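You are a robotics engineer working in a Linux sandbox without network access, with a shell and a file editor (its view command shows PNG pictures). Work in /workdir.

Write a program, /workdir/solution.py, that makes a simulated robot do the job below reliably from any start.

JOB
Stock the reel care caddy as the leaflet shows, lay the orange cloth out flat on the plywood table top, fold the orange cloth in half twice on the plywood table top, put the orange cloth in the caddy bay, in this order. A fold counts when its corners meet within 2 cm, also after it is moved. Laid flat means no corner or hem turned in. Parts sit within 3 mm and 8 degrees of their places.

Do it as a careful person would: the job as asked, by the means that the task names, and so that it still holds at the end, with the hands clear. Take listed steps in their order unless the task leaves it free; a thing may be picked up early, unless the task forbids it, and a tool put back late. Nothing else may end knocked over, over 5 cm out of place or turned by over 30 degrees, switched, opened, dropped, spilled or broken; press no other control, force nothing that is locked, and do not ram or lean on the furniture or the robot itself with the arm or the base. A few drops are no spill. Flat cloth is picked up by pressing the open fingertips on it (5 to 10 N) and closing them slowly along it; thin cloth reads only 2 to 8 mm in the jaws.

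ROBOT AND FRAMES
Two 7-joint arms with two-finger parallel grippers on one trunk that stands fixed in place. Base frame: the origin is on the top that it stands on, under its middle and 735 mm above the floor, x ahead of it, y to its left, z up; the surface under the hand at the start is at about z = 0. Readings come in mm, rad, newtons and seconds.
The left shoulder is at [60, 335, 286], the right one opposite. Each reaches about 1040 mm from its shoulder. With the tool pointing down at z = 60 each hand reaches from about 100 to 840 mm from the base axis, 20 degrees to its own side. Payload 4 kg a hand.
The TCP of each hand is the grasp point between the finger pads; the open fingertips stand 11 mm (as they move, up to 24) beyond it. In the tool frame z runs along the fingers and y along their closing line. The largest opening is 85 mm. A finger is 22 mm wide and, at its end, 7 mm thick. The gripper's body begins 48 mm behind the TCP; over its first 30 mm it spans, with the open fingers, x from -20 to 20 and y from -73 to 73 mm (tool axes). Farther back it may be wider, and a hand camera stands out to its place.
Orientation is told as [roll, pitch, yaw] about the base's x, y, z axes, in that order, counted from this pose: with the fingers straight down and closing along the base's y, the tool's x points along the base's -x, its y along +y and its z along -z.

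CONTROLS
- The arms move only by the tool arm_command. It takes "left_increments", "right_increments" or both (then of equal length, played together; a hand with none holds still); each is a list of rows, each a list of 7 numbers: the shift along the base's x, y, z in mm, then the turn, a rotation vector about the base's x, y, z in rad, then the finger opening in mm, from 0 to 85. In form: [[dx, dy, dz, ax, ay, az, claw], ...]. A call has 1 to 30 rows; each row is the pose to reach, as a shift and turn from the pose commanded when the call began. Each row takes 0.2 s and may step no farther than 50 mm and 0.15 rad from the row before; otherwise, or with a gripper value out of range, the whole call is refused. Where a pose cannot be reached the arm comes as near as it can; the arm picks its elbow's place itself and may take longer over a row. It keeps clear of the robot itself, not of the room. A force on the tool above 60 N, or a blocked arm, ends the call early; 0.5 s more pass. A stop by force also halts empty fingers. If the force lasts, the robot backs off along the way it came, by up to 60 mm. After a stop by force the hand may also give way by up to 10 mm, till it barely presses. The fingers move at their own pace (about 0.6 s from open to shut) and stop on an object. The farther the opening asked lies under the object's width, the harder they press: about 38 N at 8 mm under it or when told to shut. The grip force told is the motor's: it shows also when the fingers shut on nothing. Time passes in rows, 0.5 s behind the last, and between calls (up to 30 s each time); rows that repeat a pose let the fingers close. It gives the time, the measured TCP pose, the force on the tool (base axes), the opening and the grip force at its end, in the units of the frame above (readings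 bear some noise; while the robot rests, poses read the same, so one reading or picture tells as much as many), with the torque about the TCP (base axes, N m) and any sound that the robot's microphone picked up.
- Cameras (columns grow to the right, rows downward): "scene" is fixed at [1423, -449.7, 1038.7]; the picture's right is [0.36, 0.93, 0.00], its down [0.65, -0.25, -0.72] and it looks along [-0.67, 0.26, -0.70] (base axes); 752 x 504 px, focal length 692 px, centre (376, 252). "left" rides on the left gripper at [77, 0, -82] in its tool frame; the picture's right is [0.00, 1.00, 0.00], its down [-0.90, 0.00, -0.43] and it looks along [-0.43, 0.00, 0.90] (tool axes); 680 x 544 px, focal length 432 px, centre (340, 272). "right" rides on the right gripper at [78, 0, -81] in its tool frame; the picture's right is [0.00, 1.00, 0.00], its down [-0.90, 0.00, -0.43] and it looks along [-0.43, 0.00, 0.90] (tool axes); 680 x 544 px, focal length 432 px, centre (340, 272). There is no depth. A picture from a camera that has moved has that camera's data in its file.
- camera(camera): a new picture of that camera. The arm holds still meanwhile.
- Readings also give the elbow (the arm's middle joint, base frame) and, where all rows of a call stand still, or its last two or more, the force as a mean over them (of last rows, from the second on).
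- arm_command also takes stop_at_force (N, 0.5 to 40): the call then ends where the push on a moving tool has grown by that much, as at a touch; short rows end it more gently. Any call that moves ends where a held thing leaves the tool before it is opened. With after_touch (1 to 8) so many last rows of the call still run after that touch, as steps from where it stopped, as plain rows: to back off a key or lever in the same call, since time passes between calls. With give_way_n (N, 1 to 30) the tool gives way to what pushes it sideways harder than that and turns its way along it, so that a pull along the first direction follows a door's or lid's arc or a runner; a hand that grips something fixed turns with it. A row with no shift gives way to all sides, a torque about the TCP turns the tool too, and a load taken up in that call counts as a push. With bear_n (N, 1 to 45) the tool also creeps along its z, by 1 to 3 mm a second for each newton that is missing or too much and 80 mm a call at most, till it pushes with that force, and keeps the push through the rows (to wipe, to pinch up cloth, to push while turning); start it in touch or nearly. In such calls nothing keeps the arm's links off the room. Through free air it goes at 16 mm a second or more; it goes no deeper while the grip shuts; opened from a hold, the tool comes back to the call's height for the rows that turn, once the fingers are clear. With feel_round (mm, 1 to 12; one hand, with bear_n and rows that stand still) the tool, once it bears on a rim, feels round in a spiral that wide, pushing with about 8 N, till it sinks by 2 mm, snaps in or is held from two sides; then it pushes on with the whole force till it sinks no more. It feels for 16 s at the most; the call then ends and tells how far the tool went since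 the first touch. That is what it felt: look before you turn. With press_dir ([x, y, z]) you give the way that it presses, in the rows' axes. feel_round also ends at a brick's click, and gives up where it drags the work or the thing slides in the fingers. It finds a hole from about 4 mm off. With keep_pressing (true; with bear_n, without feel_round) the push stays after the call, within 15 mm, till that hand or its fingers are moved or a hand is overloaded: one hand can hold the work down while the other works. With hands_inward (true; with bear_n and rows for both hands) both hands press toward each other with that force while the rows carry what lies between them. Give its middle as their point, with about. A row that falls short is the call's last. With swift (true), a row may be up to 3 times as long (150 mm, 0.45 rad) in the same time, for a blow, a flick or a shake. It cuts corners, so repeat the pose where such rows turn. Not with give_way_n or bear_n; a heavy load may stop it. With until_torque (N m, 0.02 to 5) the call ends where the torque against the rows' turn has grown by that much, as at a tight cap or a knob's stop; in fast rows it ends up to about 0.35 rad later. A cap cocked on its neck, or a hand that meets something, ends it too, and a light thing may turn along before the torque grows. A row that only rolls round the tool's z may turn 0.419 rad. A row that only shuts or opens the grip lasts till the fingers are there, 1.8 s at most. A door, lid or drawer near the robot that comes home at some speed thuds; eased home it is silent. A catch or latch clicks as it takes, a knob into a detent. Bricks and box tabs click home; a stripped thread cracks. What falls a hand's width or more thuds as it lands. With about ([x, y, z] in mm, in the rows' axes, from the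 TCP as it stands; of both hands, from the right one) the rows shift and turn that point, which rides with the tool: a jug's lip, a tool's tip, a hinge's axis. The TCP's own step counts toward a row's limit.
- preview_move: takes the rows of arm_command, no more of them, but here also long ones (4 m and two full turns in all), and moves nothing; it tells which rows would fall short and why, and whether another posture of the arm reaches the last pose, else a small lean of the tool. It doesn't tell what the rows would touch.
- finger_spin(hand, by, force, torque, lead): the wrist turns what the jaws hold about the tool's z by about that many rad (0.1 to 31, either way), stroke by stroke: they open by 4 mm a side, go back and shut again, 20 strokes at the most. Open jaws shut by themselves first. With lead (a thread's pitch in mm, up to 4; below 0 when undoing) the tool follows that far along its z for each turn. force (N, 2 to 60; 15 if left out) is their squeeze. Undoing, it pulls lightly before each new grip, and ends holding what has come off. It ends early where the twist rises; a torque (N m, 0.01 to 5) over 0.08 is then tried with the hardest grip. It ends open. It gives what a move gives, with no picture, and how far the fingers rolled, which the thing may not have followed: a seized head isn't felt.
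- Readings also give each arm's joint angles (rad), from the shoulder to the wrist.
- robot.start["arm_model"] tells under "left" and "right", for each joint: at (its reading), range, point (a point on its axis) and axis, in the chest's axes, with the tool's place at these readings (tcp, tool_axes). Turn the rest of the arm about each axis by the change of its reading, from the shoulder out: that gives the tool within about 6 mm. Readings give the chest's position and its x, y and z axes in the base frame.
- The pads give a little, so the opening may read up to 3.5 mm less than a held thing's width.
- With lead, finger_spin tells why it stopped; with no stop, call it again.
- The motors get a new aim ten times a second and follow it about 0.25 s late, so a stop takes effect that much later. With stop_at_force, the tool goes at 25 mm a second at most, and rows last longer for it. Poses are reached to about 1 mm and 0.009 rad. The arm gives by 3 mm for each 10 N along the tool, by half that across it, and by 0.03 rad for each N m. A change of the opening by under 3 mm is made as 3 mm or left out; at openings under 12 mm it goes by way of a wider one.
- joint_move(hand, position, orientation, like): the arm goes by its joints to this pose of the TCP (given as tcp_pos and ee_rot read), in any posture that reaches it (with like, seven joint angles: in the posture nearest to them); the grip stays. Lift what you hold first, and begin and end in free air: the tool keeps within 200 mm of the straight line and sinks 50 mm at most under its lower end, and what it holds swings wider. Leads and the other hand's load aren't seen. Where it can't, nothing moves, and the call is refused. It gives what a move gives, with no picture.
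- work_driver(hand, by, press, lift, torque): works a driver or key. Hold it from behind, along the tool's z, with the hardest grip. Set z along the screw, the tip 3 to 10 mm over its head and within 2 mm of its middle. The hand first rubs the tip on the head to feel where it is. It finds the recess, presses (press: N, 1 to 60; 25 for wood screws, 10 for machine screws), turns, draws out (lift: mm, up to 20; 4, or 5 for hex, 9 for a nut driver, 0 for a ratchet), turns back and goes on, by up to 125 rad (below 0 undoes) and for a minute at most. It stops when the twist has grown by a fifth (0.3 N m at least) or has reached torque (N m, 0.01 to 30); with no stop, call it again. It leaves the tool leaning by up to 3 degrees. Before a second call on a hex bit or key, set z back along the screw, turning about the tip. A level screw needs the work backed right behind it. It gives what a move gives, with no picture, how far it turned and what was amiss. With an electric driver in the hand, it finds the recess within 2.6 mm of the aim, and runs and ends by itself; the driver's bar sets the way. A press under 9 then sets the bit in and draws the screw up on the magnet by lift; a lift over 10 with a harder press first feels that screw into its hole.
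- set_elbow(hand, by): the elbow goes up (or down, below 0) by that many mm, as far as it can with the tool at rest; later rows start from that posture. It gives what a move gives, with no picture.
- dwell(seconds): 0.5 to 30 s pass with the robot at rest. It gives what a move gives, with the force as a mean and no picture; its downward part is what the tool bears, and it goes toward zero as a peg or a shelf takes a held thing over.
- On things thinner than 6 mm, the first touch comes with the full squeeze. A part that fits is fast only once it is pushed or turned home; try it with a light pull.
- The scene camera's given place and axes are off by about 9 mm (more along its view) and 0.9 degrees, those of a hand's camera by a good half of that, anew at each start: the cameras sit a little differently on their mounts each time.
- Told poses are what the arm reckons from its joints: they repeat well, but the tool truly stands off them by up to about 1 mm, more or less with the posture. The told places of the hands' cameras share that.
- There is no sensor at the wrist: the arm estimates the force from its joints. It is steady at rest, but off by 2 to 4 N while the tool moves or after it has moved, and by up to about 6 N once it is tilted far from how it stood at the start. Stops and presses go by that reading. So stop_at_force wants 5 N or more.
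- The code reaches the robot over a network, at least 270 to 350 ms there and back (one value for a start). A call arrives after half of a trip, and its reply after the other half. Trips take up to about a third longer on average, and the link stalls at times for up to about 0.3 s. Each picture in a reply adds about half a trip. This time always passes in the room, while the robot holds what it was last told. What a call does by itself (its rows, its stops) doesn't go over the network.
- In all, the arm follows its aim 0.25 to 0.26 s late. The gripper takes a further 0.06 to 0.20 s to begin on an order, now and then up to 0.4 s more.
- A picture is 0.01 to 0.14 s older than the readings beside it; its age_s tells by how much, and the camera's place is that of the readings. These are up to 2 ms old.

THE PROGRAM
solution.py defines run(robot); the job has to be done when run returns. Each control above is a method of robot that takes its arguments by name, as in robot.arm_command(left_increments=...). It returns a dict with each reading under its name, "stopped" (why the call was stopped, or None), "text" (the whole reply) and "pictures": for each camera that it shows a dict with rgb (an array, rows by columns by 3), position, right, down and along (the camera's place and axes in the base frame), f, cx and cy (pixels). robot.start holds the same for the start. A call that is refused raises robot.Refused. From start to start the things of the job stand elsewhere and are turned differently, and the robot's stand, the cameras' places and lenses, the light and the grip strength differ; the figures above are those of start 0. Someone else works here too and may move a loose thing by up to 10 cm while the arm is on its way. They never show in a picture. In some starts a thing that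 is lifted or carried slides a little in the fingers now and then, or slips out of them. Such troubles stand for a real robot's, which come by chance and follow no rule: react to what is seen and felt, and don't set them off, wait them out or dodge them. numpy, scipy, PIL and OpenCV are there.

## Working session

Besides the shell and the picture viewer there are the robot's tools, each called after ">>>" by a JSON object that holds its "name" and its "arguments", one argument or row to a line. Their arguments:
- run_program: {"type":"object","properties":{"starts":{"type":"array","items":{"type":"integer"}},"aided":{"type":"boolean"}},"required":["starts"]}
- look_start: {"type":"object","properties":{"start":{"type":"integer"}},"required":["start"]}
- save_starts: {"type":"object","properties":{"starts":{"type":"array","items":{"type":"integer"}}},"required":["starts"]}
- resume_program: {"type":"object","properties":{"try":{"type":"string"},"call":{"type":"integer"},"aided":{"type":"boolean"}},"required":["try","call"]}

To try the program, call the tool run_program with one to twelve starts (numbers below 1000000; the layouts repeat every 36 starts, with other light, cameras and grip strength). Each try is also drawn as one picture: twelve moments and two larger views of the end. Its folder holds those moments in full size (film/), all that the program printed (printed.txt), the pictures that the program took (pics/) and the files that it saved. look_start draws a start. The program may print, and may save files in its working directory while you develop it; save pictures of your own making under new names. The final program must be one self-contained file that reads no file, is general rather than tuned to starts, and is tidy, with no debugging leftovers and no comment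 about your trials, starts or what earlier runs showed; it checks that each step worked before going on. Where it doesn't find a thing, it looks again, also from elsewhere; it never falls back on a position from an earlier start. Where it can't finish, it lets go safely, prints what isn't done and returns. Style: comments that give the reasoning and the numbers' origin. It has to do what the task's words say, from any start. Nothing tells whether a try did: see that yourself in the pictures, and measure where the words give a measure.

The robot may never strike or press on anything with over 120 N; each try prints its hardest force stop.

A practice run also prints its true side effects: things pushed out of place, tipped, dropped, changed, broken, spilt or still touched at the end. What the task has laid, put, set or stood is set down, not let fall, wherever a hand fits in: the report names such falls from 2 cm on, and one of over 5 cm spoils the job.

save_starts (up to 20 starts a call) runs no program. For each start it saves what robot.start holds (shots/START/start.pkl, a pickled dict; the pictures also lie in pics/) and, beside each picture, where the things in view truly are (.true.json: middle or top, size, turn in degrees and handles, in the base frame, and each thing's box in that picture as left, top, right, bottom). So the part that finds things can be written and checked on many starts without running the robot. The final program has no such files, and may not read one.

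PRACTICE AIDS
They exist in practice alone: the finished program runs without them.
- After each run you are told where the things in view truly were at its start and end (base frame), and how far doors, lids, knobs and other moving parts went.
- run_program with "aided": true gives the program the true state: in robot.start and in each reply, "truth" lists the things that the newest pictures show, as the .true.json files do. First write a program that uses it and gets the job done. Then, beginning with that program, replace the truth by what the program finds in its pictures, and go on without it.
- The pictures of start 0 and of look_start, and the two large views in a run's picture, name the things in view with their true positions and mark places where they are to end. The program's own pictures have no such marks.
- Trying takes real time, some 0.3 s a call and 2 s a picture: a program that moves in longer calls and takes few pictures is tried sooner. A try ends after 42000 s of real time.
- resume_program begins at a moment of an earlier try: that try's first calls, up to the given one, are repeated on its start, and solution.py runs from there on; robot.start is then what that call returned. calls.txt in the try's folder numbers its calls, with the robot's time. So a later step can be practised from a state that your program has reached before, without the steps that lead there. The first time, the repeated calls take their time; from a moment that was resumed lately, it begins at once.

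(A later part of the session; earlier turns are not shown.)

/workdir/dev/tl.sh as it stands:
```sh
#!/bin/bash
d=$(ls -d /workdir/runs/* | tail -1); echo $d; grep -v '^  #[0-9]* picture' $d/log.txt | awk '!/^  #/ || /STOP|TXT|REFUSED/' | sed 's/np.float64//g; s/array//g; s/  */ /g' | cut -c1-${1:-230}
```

```bash
cd /workdir; ls; ls src dev; wc -l src/* dev/*.py; cat dev/l3.py; cat dev/laby.py
```

```text
dev
pics
runs
shots
solution.py
src
start0
tmp
dev:
build.sh
crop.py
dry.py
e1.py
e2.py
e3.py
e4.py
evs.py
flats.py
hook.py
l1.py
l2.py
l3.py
lab.py
labx.py
laby.py
lays.py
lg.sh
lib0.py
load.py
looks.py
m1.py
mkset.py
mock.py
mont.py
raw.py
res.sh
seq.py
t1.py
t10.py
t11.py
t12.py
t13.py
t14.py
t15.py
t16.py
t17.py
t2.py
t20.py
t21.py
t22.py
t23.py
t24.py
t25.py
t26.py
t27.py
t28.py
t29.py
t3.py
t30.py
t31.py
t32.py
t33.py
t34.py
t35.py
t36.py
t37.py
t38.py
t39.py
t4.py
t40.py
t41.py
t5.py
t6.py
t7.py
t8.py
t9.py
tl.sh
vis1.py
x1.py
x2.py
x3.py
x4.py
x5.py
x6.py
x7.py

src:
10_head.py
20_view.py
25_arms.py
30_caddy.py
40_parts.py
50_bench.py
60_stock.py
70_outline.py
75_plan.py
80_cloth.py
90_run.py
    71 src/10_head.py
    52 src/20_view.py
   173 src/25_arms.py
   136 src/30_caddy.py
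   260 src/40_parts.py
   260 src/50_bench.py
   346 src/60_stock.py
   137 src/70_outline.py
   237 src/75_plan.py
   289 src/80_cloth.py
     6 src/90_run.py
    16 dev/crop.py
    16 dev/dry.py
    17 dev/e1.py
    27 dev/e2.py
    33 dev/e3.py
    24 dev/e4.py
    16 dev/evs.py
    23 dev/flats.py
    72 dev/hook.py
    19 dev/l1.py
    19 dev/l2.py
    17 dev/l3.py
   145 dev/lab.py
    12 dev/labx.py
    79 dev/laby.py
    12 dev/lays.py
   101 dev/lib0.py
    13 dev/load.py
    17 dev/looks.py
    18 dev/m1.py
    13 dev/mkset.py
    25 dev/mock.py
    17 dev/mont.py
    11 dev/raw.py
    32 dev/seq.py
    28 dev/t1.py
    20 dev/t10.py
    19 dev/t11.py
    11 dev/t12.py
    22 dev/t13.py
    23 dev/t14.py
    18 dev/t15.py
    13 dev/t16.py
    19 dev/t17.py
    29 dev/t2.py
    11 dev/t20.py
    18 dev/t21.py
    18 dev/t22.py
    23 dev/t23.py
    22 dev/t24.py
     7 dev/t25.py
    25 dev/t26.py
    29 dev/t27.py
    12 dev/t28.py
     8 dev/t29.py
    22 dev/t3.py
    12 dev/t30.py
    14 dev/t31.py
    14 dev/t32.py
    15 dev/t33.py
     6 dev/t34.py
    20 dev/t35.py
    38 dev/t36.py
    18 dev/t37.py
    22 dev/t38.py
    17 dev/t39.py
    35 dev/t4.py
    20 dev/t40.py
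    10 dev/t41.py
    17 dev/t5.py
    27 dev/t6.py
    14 dev/t7.py
    22 dev/t8.py
    14 dev/t9.py
    98 dev/vis1.py
    19 dev/x1.py
    31 dev/x2.py
    13 dev/x3.py
    37 dev/x4.py
    20 dev/x5.py
    15 dev/x6.py
   108 dev/x7.py
  3834 total
def dev_run(robot):
    rig, bench, F = resume_rig(robot, '033_start6'); X, Y = np.eye(3)[:2]
    lab_slide(F, 'right', [((666, -28), 1.57), ((690, -200), 1.45), ((690, -230), 0.4), ((640, -250), -0.1), ((570, -255), -0.17)]); F.spot = np.array([570., -255, 0])
    ol = F.look(360); peek('fold1', X); options = fold_pinches(bench, ol.quad(), SECOND_FOLD, 2); print(options[0])
    hold = pinch_with(F, options[0][1], 0 * X); peek('pinched', X); hd = -np.pi / 2
    F.carry(hold, [(at(hold.middle, z), hold.heading) for z in (40, 160)])
    end = np.array([640., -190, 0]); P = lambda s, z, nod=0: (end + X * s + UP * z, hd, X * nod)
    for kind in ('plain', 'shallow', 'plain'):
        nodded(F, hold, [P(200, 150)], 25); rig.wait(0.5); peek('hang', X)
        if kind == 'plain': nodded(F, hold, [P(150, 98), P(65, 40), P(30, 18)])
        else: nodded(F, hold, [P(190, 125), P(90, 90), P(45, 40), P(25, 18)])
        peek(kind, X)
        nodded(F, hold, [P(15, 30, 0.5), P(0, 34, 1.05)]); peek(' nodded', X)
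        nodded(F, hold, [P(5, 25, 0.5), P(12, 14)]); peek(' back', X)
        if kind == 'plain' and 'again' in locals(): break
        again = 1; nodded(F, hold, [P(50, 70), P(110, 160)], 25)
    F.withdraw(HANDS, 42, -12 * X); F.spot = end + 60 * X; ol = F.look(280); peek('fold2', X); print(ol.excess(SIDE / 2, SIDE / 2), ol.quad())
def own(): return np.array(PROXY.truth["orange cloth"]["own_corners"])
def peek(tag, trail=None, cam='scene'):
    RIG.note(RIG.robot.camera(camera=cam)); t = PROXY.truth['orange cloth']; o = own(); D = np.linalg.norm(o[:, None] - o, axis=2)
    r = o - o.mean(0)
    if trail is not None: r = r @ np.array([trail, np.cross(UP, trail), UP]).T
    print('TRUTH #%d %-12s' % (PROXY.n, tag), 'gaps', sorted(int(D[i, j]) for i in range(4) for j in range(i)), 'x', r[:, 0].round().astype(int).tolist(), 'y', r[:, 1].round().astype(int).tolist(), 'z', o[:, 2].astype(int).tolist(), 'at', o.mean(0)[:2].round().tolist(), 'top', t['top_z'], 'open', t['lies_open'], 'w', [round(RIG.width(h), 1) for h in HANDS])
def resume_rig(robot, run):
    global RIG
    rig = RIG = Rig(robot); bench = load_state(rig, f'/workdir/runs/{run}/state.pkl'); save_state(rig, bench)
    for hand in HANDS: rig.opening[hand] = 85.0 if rig.width(hand) > 80 else 0.0 if rig.width(hand) < 12 else rig.width(hand)
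    F = Folding.__new__(Folding); F.rig, F.bench, F.spot, F.lane = rig, bench, None, None
    return rig, bench, F
def hem_pinches(bench, outline, quad, offset=27, inset=13):
    options = []
    for a, b in zip(quad, np.roll(quad, -1, 0)):
        along = unit(at(b - a, 0)); inward = np.cross(UP, along); ends = []
        for corner, way in ((a, along), (b, -along)):
            spots = [at(corner, 0) + way * (offset + k) + inward * (inset + k / 2) for k in range(0, 30, 2)]
            ends.append([Spot(0, next((p for p in spots if outline.inside(p - way * 23) > 2), spots[-1]), heading(along))])
        options += [(cost, poses, a, b) for cost, poses in itertools.islice(pinch_pairs(bench, ends, 40.0), 6)
                    if all(toward(q[3]) @ inward < 0 for q in poses.values()) and (poses['right'][:3] - poses['left'][:3])[1] < -150]
    return cheapest(options)
def lay_fold(F, outline, end, trail, look=True):
    rig, bench = F.rig, F.bench
    cost, poses, a, b = hem_pinches(bench, outline, outline.quad())[0]; print('NOTE layfold', cost, poses, a, b)
    hold = F.pinch(poses); peek('pinched')
    along = unit(at(b - a, 0)); inward = np.cross(UP, along); rel = hold.middle - at((a + b) / 2, 0)
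    offs = rel @ along, rel @ inward, wrap(hold.heading - heading(along)); print('offs', offs, hold.span)
    hd = hold.heading + wrap(heading(trail) - heading(inward)); m0, h0 = hold.middle, hold.heading
    P = lambda s, z: (end + trail * s + UP * z, hd)
    F.carry(hold, [(at(m0, 40), h0), (at(m0, 170), h0), P(-105, 328)]); rig.wait(0.5); peek('hang')
    F.carry(hold, [P(-95, 312), P(-20, 280), P(213, 145), P(140, 132)], step=20)
    for h in HANDS: peek('lower', None, h)
    o = own(); low = o[np.argsort(o[:, 2])[:2]]; side = np.cross(trail, UP)
    low = low[np.argsort(low @ side)]; print('low', low, dist(*low))
    al = unit(at(low[1] - low[0], 0)); inw = np.cross(UP, al)
    end2 = at(low.mean(0), 0) + al * offs[0] + inw * offs[1]; hd2 = hd + wrap(heading(al) + offs[2] - hd)
    F.carry(hold, [(end2 + inw * s + UP * z, hd2) for s, z in ((135, 128), (90, 103), (45, 62), (12, 25), (0, 14))], step=18); peek('laid')
    F.smooth_out(HANDS, 48); F.spot = end2 + inw * 70
def mid_pinch(F, outline, hand='right', shift=0.0):
    quad = outline.quad(); k = int(dist(quad[0], quad[1]) < dist(quad[1], quad[2])); a, b, c, d = np.roll(quad, -k, 0)
    along = unit(at(b + c - a - d, 0)); print('strip', quad[:, :2].round().tolist())
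    pose = pinch_poses(F.bench, hand, [Spot(0, at(quad.mean(0), 0) + np.cross(UP, along) * shift, heading(along))], WIDE)[0][1]; print('NOTE pinch2', pose)
    return F.pinch({hand: pose})
def end_pinches(bench, quad, opening=85.0, inset=50, side=25):
    options = []
    for k in range(4):
        a, b, c, d = np.roll(quad, -k, 0)
        if dist(a, b) > dist(b, c): continue
        along = unit(at(b - a, 0)); inward = np.cross(UP, along)
        ends = [[Spot(0, at(p, 0) + way * side + inward * inset, heading(inward))] for p, way in ((a, along), (b, -along))]
        options += [(cost, poses, a, b) for cost, poses in itertools.islice(pinch_pairs(bench, ends, opening), 3)]
    return cheapest(options)
def pinch_with(F, poses, shift, force=8):
    rig = F.rig; hover = {hand: reaching(hand, changed(pose, by=70 * UP)) for hand, pose in poses.items()}
    print('travel', travel_both(rig, F.bench, {hand: hover.get(hand, parking(hand)) for hand in HANDS}))
    for up, step in ((22, 45), (7, 8)): rig.move({hand: [changed(pose, by=up * UP)] for hand, pose in poses.items()}, step)
    opening = max(pose[6] for pose in poses.values())
    F.bear({hand: (0, shift) for hand in poses}, force, int(opening / 8))
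    hold = Hold({hand: rig.pose(hand) for hand in poses})
    rig.move({hand: [changed(rig.pose(hand), by=12 * UP)] for hand in poses}); return hold
def unpinch(F, hands, opening, shift, force=5):
    rig = F.rig; rig.move({hand: [changed(rig.pose(hand), by=-6 * UP)] for hand in hands}, 8)
    F.bear({hand: (opening, shift) for hand in hands}, force, 8); F.withdraw(hands, opening)
def lab_slide(F, hand, places, opening=70, force=5):
    rig = F.rig; poses = []
    for p, facing in places:
        poses.append(next(q for q in (touching(at(p, 2), facing, toward(facing) * l, opening) for l in np.arange(0, 0.8, 0.04)) if can_take(hand, q)))
    print('slide', np.array(poses))
    F.alone(hand, reaching(hand, changed(poses[0], by=60 * UP))); rig.go(hand, changed(poses[0], by=22 * UP)); rig.go(hand, changed(poses[0], by=4 * UP), step=8)
    rig.move({hand: [rig.pose(hand)] * 5 + [changed(q, by=4 * UP) for q in poses[1:]]}, 20, bear_n=force, press_dir=[0, 0, -1])
    print('slid to', rig.pose(hand)); rig.go(hand, changed(rig.pose(hand), by=25 * UP), reaching(hand, changed(rig.pose(hand), by=70 * UP)))
def nodded(F, hold, places, step=18):
    """places: (middle, heading, nod vector)"""
    base = hold.leans; stations = []
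    for p, a, nod in places:
        hold.leans = [l + turn(-a) @ nod for l in base]; stations.append(hold.poses(p, a))
    hold.leans = base; r = F.rig.move({h: [s[h] for s in stations] for h in hold.hands}, step); hold.middle, hold.heading = places[-1][:2]
    if r: print('nodded stop', r)
```

>>> {"name": "resume_program", "arguments": {
  "try": "035_start6",
  "call": 83,
  "aided": true
}}

```text
start 6: the program ran to its end; ended at 341 s after 53 calls; force stops 0; side effects: none; picture: runs/037_start6/film.png
truly, at the start (base frame, mm): grease jar middle [515.0, -77.0, 32.0], turned 42.0 degrees; polish jar middle [375.0, -77.0, 36.0], turned -42.0 degrees; cleaner bottle middle [445.0, -80.0, 52.0], turned 0.0 degrees; reel oil bottle middle [540.0, 8.0, 49.0], turned 57.0 degrees; swab tube middle [413.0, 6.0, 49.0], turned -19.0 degrees; wax stick middle [350.0, 3.0, 40.0], turned -57.0 degrees; graphite tube middle [477.0, 10.0, 46.0], turned 19.0 degrees; orange cloth middle [926.0, 34.0, 25.0], its own corners [[885.0, -52.0, 20.0], [950.0, -12.0, 3.0], [981.0, -16.0, 15.0], [807.0, 85.0, 1.0]], 24% lying open; plywood table top top [445.0, -2.0, 0.0], turned 0.0 degrees; caddy bay top [445.0, -28.0, 8.0], turned 0.0 degrees; caddy leaflet middle [471.0, 262.0, 133.0], turned -5.0 degrees; reel care caddy middle [445.0, -2.0, 14.0], turned 0.0 degrees
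truly, at the end (base frame, mm): grease jar middle [515.0, -77.0, 32.0], turned 42.0 degrees; polish jar middle [375.0, -77.0, 36.0], turned -42.0 degrees; cleaner bottle middle [445.0, -80.0, 52.0], turned 0.0 degrees; reel oil bottle middle [540.0, 8.0, 49.0], turned 57.0 degrees; swab tube middle [413.0, 6.0, 49.0], turned -19.0 degrees; wax stick middle [350.0, 3.0, 40.0], turned -57.0 degrees; graphite tube middle [477.0, 10.0, 46.0], turned 19.0 degrees; orange cloth middle [696.0, -186.0, 6.0], its own corners [[752.0, -273.0, 1.0], [748.0, -268.0, 3.0], [796.0, -231.0, 8.0], [773.0, -224.0, 1.0]], 27% lying open; plywood table top top [445.0, -2.0, 0.0], turned 0.0 degrees; caddy bay top [445.0, -28.0, 8.0], turned 0.0 degrees; caddy leaflet middle [471.0, 262.0, 133.0], turned -5.0 degrees
```

```bash
cd /workdir; dev/tl.sh; cat src/10_head.py src/20_view.py src/25_arms.py
```

```text
/workdir/runs/037_start6
slide [[ 666. -28. 18.68 1.57 0. 0. 70. ]
 [ 690. -200. 18.68 1.45 0. 0. 70. ]
 [ 690. -230. 18.68 0.4 0. 0. 70. ]
 [ 640. -250. 18.68 -0.1 0. 0. 70. ]
 [ 570. -255. 18.68 -0.17 0. 0. 70. ]]
slid to [ 568.5 -255.4 18.6 -0.17 -0. -0. 70. ]
TRUTH #11 fold1 gaps [2, 8, 305, 308, 312, 314] x [-155, 150, 157, -153] y [22, -21, -21, 21] z [2, 6, 1, 1] at [561.0, -332.0] top 13.0 open 0.51 w [85.2, 85.2]
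((0.42161841200059424), {'left': ([ 580.48, -203.95, 14.33, 1.44, -0.03, -0.24, 85. ]), 'right': ([ 566.23, -310.13, 12. , 4.58, 0. , 0. , 85. ])})
travel True
TRUTH #17 pinched gaps [3, 11, 234, 236, 244, 246] x [-120, 114, 124, -118] y [16, -14, -14, 14] z [2, 7, 1, 1] at [560.0, -332.0] top 40.0 open 0.39 w [5.7, 10.5]
TRUTH #21 hang gaps [24, 32, 43, 44, 51, 62] x [-10, 16, 8, -16] y [-18, -14, 16, 16] z [29, 48, 6, 4] at [844.0, -250.0] top 181.0 open 0.08 w [5.1, 4.5]
TRUTH #23 plain gaps [5, 8, 44, 45, 47, 49] x [-16, -20, 21, 15] y [-15, -15, 12, 17] z [1, 5, 4, 1] at [784.0, -258.0] top 52.0 open 0.22 w [5.1, 4.8]
TRUTH #25 nodded gaps [6, 12, 44, 44, 55, 56] x [-13, -25, 21, 17] y [-15, -18, 14, 18] z [1, 3, 4, 1] at [760.0, -253.0] top 53.0 open 0.24 w [5.1, 4.5]
TRUTH #27 back gaps [7, 9, 45, 46, 53, 53] x [-14, -23, 20, 16] y [-16, -17, 14, 19] z [1, 3, 4, 1] at [766.0, -250.0] top 49.0 open 0.21 w [4.8, 4.5]
TRUTH #31 hang gaps [20, 21, 46, 50, 56, 57] x [-4, 5, 9, -11] y [-21, -15, 20, 17] z [30, 49, 3, 5] at [845.0, -250.0] top 182.0 open 0.08 w [4.8, 3.9]
TRUTH #33 shallow gaps [7, 27, 45, 50, 56, 59] x [-15, -17, 29, 3] y [-23, -17, 16, 24] z [1, 4, 6, 1] at [775.0, -255.0] top 51.0 open 0.22 w [4.8, 4.5]
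TRUTH #35 nodded gaps [9, 25, 49, 49, 56, 60] x [-12, -20, 28, 4] y [-23, -19, 17, 24] z [1, 4, 7, 1] at [755.0, -250.0] top 54.0 open 0.24 w [4.5, 3.9]
TRUTH #37 back gaps [6, 26, 46, 49, 56, 56] x [-13, -17, 28, 3] y [-23, -18, 16, 24] z [1, 3, 6, 1] at [758.0, -249.0] top 48.0 open 0.21 w [4.5, 3.9]
TRUTH #41 hang gaps [24, 34, 52, 58, 59, 59] x [-6, 8, 16, -18] y [-26, -18, 20, 22] z [30, 48, 3, 11] at [848.0, -246.0] top 182.0 open 0.08 w [4.5, 3.6]
TRUTH #43 plain gaps [9, 24, 51, 52, 61, 62] x [-15, -21, 30, 7] y [-24, -18, 18, 24] z [1, 6, 6, 1] at [782.0, -256.0] top 51.0 open 0.23 w [4.5, 3.9]
TRUTH #45 nodded gaps [10, 24, 52, 53, 61, 64] x [-13, -22, 29, 6] y [-24, -20, 20, 25] z [1, 3, 6, 1] at [758.0, -248.0] top 55.0 open 0.24 w [4.5, 3.6]
TRUTH #47 back gaps [7, 24, 52, 53, 61, 62] x [-15, -21, 29, 6] y [-24, -20, 18, 25] z [1, 3, 7, 1] at [766.0, -249.0] top 49.0 open 0.22 w [3.9, 3.6]
TRUTH #53 fold2 gaps [6, 25, 50, 53, 60, 61] x [-15, -19, 29, 6] y [-24, -19, 18, 25] z [1, 3, 8, 1] at [767.0, -249.0] top 32.0 open 0.27 w [85.2, 84.9]
[ 32.03 17.14 -10.5 0.05 -4. ] [[ 617.12 -270.5 2. ]
 [ 804.12 -267.24 2. ]
 [ 767.14 -99.11 2. ]
 [ 623.58 -115.58 2. ]]
"""Stock the reel care caddy, spread the orange cloth, fold it twice and lay it in the bay.

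Lengths are in mm and angles in rad unless a name says degrees. Caddy coordinates are
(u, v, z): from the caddy's middle, u along the rack toward its smallest hole, v toward
the rack and the leaflet behind it, z up from the table.
"""
import functools
import itertools
from collections import namedtuple

import cv2
import numpy as np
from scipy.ndimage import (binary_fill_holes, distance_transform_edt, gaussian_filter1d,
                           map_coordinates, maximum_filter1d)
from scipy.optimize import least_squares, minimize
from scipy.spatial.transform import Rotation as Rot

UP = np.array([0.0, 0.0, 1.0])
HANDS = ("left", "right")


class Trouble(Exception):
    """A step can't be finished; the text says what is missing."""


def unit(v):
    v = np.asarray(v, float)
    return v / np.maximum(np.linalg.norm(v, axis=-1, keepdims=True), 1e-9)


def dist(a, b):
    return float(np.linalg.norm(np.asarray(a, float) - np.asarray(b, float)))


def at(p, z):
    """The point over p at the height z."""
    return np.array([p[0], p[1], z], float)


def heading(v):
    return float(np.arctan2(v[1], v[0]))


def toward(angle):
    return np.array([np.cos(angle), np.sin(angle), 0.0])


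def wrap(angle, period=2 * np.pi):
    return (angle + period / 2) % period - period / 2


def turn(angle):
    c, s = np.cos(angle), np.sin(angle)
    return np.array([[c, -s, 0.0], [s, c, 0.0], [0.0, 0.0, 1.0]])


def to_base(pose, points):
    """Points of a frame that lies at pose (x, y, yaw) on the table, in the base frame."""
    return np.asarray(points, float) @ turn(pose[2]).T + at(pose, 0)


def from_base(pose, points):
    return (np.asarray(points, float) - at(pose, 0)) @ turn(pose[2])


def grid(centre, half, step, z):
    """Level grid of points: rows run along y, columns along x."""
    x, y = np.meshgrid(*(np.arange(-h, h + step / 2, step) for h in half))
    return np.stack([x + centre[0], y + centre[1], np.full(x.shape, float(z))], -1)


# ---------------------------------------------------------------------------- pictures

class View:
    """One picture of a hand camera. mount (shift, turn) corrects the camera's told place."""

    def __init__(self, picture, mount):
        self.rgb, self.f = picture["rgb"], picture["f"]
        self.middle = np.array([picture["cx"], picture["cy"]]) - 0.5
        axes = np.column_stack([picture[k] for k in ("right", "down", "along")])
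        self.told = np.array(picture["position"], float), Rot.from_matrix(axes).as_matrix()
        self.place(mount)
        # In logarithms, light and colour cast are offsets and drop out of differences.
        self.log = np.log(cv2.GaussianBlur(self.rgb.astype(np.float32), (0, 0), 0.8) + 6)
        self.grey = self.log.mean(2)
        self.slopes = [cv2.Sobel(self.log, cv2.CV_32F, *order) / 8 for order in ((1, 0), (0, 1))]

    def place(self, mount):
        p, R = self.told
        self.p, self.R = p + R @ mount[:3], R @ Rot.from_rotvec(mount[3:]).as_matrix()
        return self

    def project(self, points):
        q = (np.asarray(points, float) - self.p) @ self.R
        return self.middle + self.f * q[..., :2] / np.maximum(q[..., 2:], 1e-3)

    def on_level(self, pixels, z):
        """Where the rays through these pixels meet the level z."""
        flat = (np.asarray(pixels, float) - self.middle) / self.f
        ray = np.concatenate([flat, np.ones(flat.shape[:-1] + (1,))], -1) @ self.R.T
        return self.p + ray * (z - self.p[2]) / ray[..., 2:]

    def sees(self, pixels):
        """False outside the picture and behind the wide-open fingers and the palm."""
        u, v = pixels[..., 0], pixels[..., 1]
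        height, width = self.grey.shape
        side, low = np.abs(u - self.middle[0]) / self.f, (v - self.middle[1]) / self.f
        fingers = (low > 0.07) & (side > 0.24) & (side < 0.43 + low) | (low > 0.58)
        return (u > 3) & (u < width - 4) & (v > 3) & (v < height - 4) & ~fingers

    def sample(self, image, pixels):
        flat = pixels.reshape(-1, 2).astype(np.float32)
        rows = np.resize(flat, (len(flat) // 1000 + 1, 1000, 2))   # remap wants a table
        out = cv2.remap(image, rows, None, cv2.INTER_LINEAR, borderMode=cv2.BORDER_REPLICATE)
        out = out.reshape((-1,) + image.shape[2:])[:len(flat)]
        return out.reshape(pixels.shape[:-1] + image.shape[2:])

    def tones(self, reference):
        """Red over green, green over blue and brightness, each against a reference colour."""
        r, g, b = cv2.split(self.log - reference.astype(np.float32))
        return cv2.merge([r - g, g - b, (r + g + b) / 3])


# ---------------------------------------------------------------------------- the arms

# A pose is [x, y, z, facing, lean x, lean y, opening]: facing is the heading of the tool's
# x (the camera's side), lean the way and the angle that the fingers point off plumb.
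SHOULDER = {"left": np.array([60.0, 335.0, 286.0]), "right": np.array([60.0, -335.0, 286.0])}
WRIST_BACK = 310.0      # from the TCP back to the wrist's centre, by the arm model
LONGEST = 712.0         # shoulder to wrist; the straight arm has 735 and is singular there
SHORTEST = 270.0        # the elbow's limit allows 243
CAMERA, CAMERA_PITCH = np.array([77.5, 0.0, -81.5]), 0.445
WIDE = 85.0
DOWN_AXES = np.diag([-1.0, 1.0, -1.0])   # the tool's axes at roll = pitch = yaw = 0


def pose_at(p, facing, lean=(0, 0), opening=WIDE):
    return np.array([p[0], p[1], p[2], facing, lean[0], lean[1], opening], float)


def changed(pose, z=None, opening=None, by=(0, 0, 0)):
    pose = pose + [*by, 0, 0, 0, 0]
    pose[2] = pose[2] if z is None else z
    pose[6] = pose[6] if opening is None else opening
    return pose


def leaning(pose):
    return cv2.Rodrigues(np.array([pose[5], -pose[4], 0.0]))[0]


def axes_of(pose):
    c, s = np.cos(pose[3]), np.sin(pose[3])
    return leaning(pose) @ np.array([[c, s, 0.0], [s, -c, 0.0], [0.0, 0.0, -1.0]])


def tip_drop(pose):
    """How far the fingertips' lowest corner lies under the TCP; they advance as they close."""
    x, y, z = axes_of(pose)[2]
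    return -z * (24 - 13 * (max(pose[6] - 10, 0) / 75) ** 2) + 11 * abs(x) + (pose[6] / 2 + 7) * abs(y)


def outward(hand, p):
    """Level direction from the hand's shoulder to the point."""
    return unit(at(p[:3] - SHOULDER[hand], 0))


def least_lean(hand, p, way):
    """The least lean toward way that keeps the wrist in reach (cosine rule); inf if none does."""
    d = p[:3] - SHOULDER[hand]
    need = (d @ d + WRIST_BACK ** 2 - LONGEST ** 2) / (2 * WRIST_BACK)
    most = np.hypot(d @ way, d[2])
    if need > most:
        return np.inf
    return max(0.0, np.arcsin(max(need / most, -1.0)) - np.arctan2(-d[2], d @ way))


def reaching(hand, pose):
    """The pose, leaning away from the shoulder by as much more as the arm needs to get there."""
    way = outward(hand, pose)
    for extra in np.arange(0, 1.3, 0.02):
        tried = pose + [0, 0, 0, 0, *(extra * way[:2]), 0]
        if dist(pose[:3] - WRIST_BACK * axes_of(tried)[:, 2], SHOULDER[hand]) <= LONGEST + 0.5:
            break
    return tried


def unwound(hand, poses):
    """The poses with their facings counted from the far side: the last joint has its stop where
    the camera faces the shoulder, so the hand must never turn past there."""
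    poses = np.array(poses)
    out = np.array([heading(outward(hand, pose)) for pose in poses])
    poses[:, 3] = out + wrap(poses[:, 3] - out)
    return poses


def overlook(hand, spot, height):
    """A pose whose camera sees the spot from that height, as nearly from above as it can."""
    way = outward(hand, at(spot, 0))
    for back in sorted(range(-200, 600, 20), key=lambda b: abs(b - height / 10)):
        # Aiming 0.13 rad short puts the spot in the half of the picture free of fingers.
        pose = pose_at((0, 0, 0), heading(way),
                       way * (CAMERA_PITCH + np.arctan2(back, height) - 0.13))
        pose[:3] = at(spot, height) - back * way - axes_of(pose) @ CAMERA
        arm = pose[:3] - WRIST_BACK * axes_of(pose)[:, 2] - SHOULDER[hand]
        if np.linalg.norm(arm) <= LONGEST and arm @ way > 160:   # not over the first joint
            return pose
    return None


def parking(hand):
    return pose_at((380, np.sign(SHOULDER[hand][1]) * 400, 450), 0)


class Rig:
    """Both arms and their cameras, moved by absolute poses."""

    def __init__(self, robot):
        self.robot, self.read = robot, robot.start
        self.opening = dict.fromkeys(HANDS, WIDE)
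        self.mount = {hand: np.zeros(6) for hand in HANDS}

    def width(self, hand):
        return self.read[hand + "_gripper_width"]

    def force(self, hand):
        return np.array(self.read[hand + "_force"], float)

    def pose(self, hand):
        R = Rot.from_euler("xyz", self.read[hand + "_ee_rot"]).as_matrix() @ DOWN_AXES
        lean = unit(R[:2, 2]) * np.arccos(np.clip(-R[2, 2], -1, 1))
        pose = pose_at(self.read[hand + "_tcp_pos"], 0, lean, self.opening[hand])
        pose[3] = heading(leaning(pose).T @ R[:, 0])
        return pose

    def note(self, reply):
        self.read = {**self.read, **reply}
        return reply["stopped"]

    def move(self, ways, step=45.0, **options):
        """Pass through each hand's poses, in step with the other; gives why it stopped."""
        # One more row at the end lets the arm come to rest before it is read.
        knots = {hand: unwound(hand, [self.pose(hand), *way, way[-1]]) for hand, way in ways.items()}
        counts = 1
        for knot in knots.values():
            change = np.diff(knot, axis=0)
            angle = np.abs(change[:, 3]) + np.linalg.norm(change[:, 4:6], axis=1)
            shift = np.linalg.norm(change[:, :3], axis=1)
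            counts = np.maximum(counts, np.ceil(np.maximum(shift / step, angle / 0.13)))
        rows = {hand: [changed(a + (b - a) * (k + 1) / n, opening=b[6])
                       for a, b, n in zip(knot, knot[1:], counts) for k in range(int(n))]
                for hand, knot in knots.items()}
        for first in range(0, int(counts.sum()), 30):
            call, openings = {}, dict(self.opening)
            for hand, poses in rows.items():
                now, poses = self.pose(hand), poses[first:first + 30]
                call[hand + "_increments"] = [
                    [*(pose[:3] - now[:3]).tolist(),
                     *Rot.from_matrix(axes_of(pose) @ axes_of(now).T).as_rotvec().tolist(),
                     float(pose[6])] for pose in poses]
                self.opening[hand] = poses[-1][6]
            try:
                stopped = self.note(self.robot.arm_command(**call, **options))
            except self.robot.Refused as refusal:   # the call before has fallen short
                self.opening = openings
                return str(refusal)
            if stopped:
                return stopped
        return None

    def go(self, hand, *poses, **options):
        return self.move({hand: poses}, **options)

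    def feel_down(self, hand, pose, force):
        """Go to the pose till something is touched; True if it was reached."""
        # The force is reckoned from the joints and jumps at times: a real touch stops it twice.
        return not (self.go(hand, pose, stop_at_force=force)
                    and (self.force(hand)[2] > 5 or self.go(hand, pose, stop_at_force=force)))

    def unwind(self, hand):
        """Park by the joints, with the elbow up and the wrist in the middle of its range."""
        pose = parking(hand)
        angles = Rot.from_matrix(axes_of(pose) @ DOWN_AXES).as_euler("xyz")
        self.note(self.robot.joint_move(hand=hand, position=pose[:3].tolist(),
                                        orientation=angles.tolist(),
                                        like=[0, 0.3, 0, 1.3, 0, 1.4, 0]))

    def wait(self, seconds):
        self.note(self.robot.dwell(seconds=seconds))

    def look(self, hand):
        reply = self.robot.camera(camera=hand)
        self.note(reply)
        return View(reply["pictures"][hand], self.mount[hand])
```

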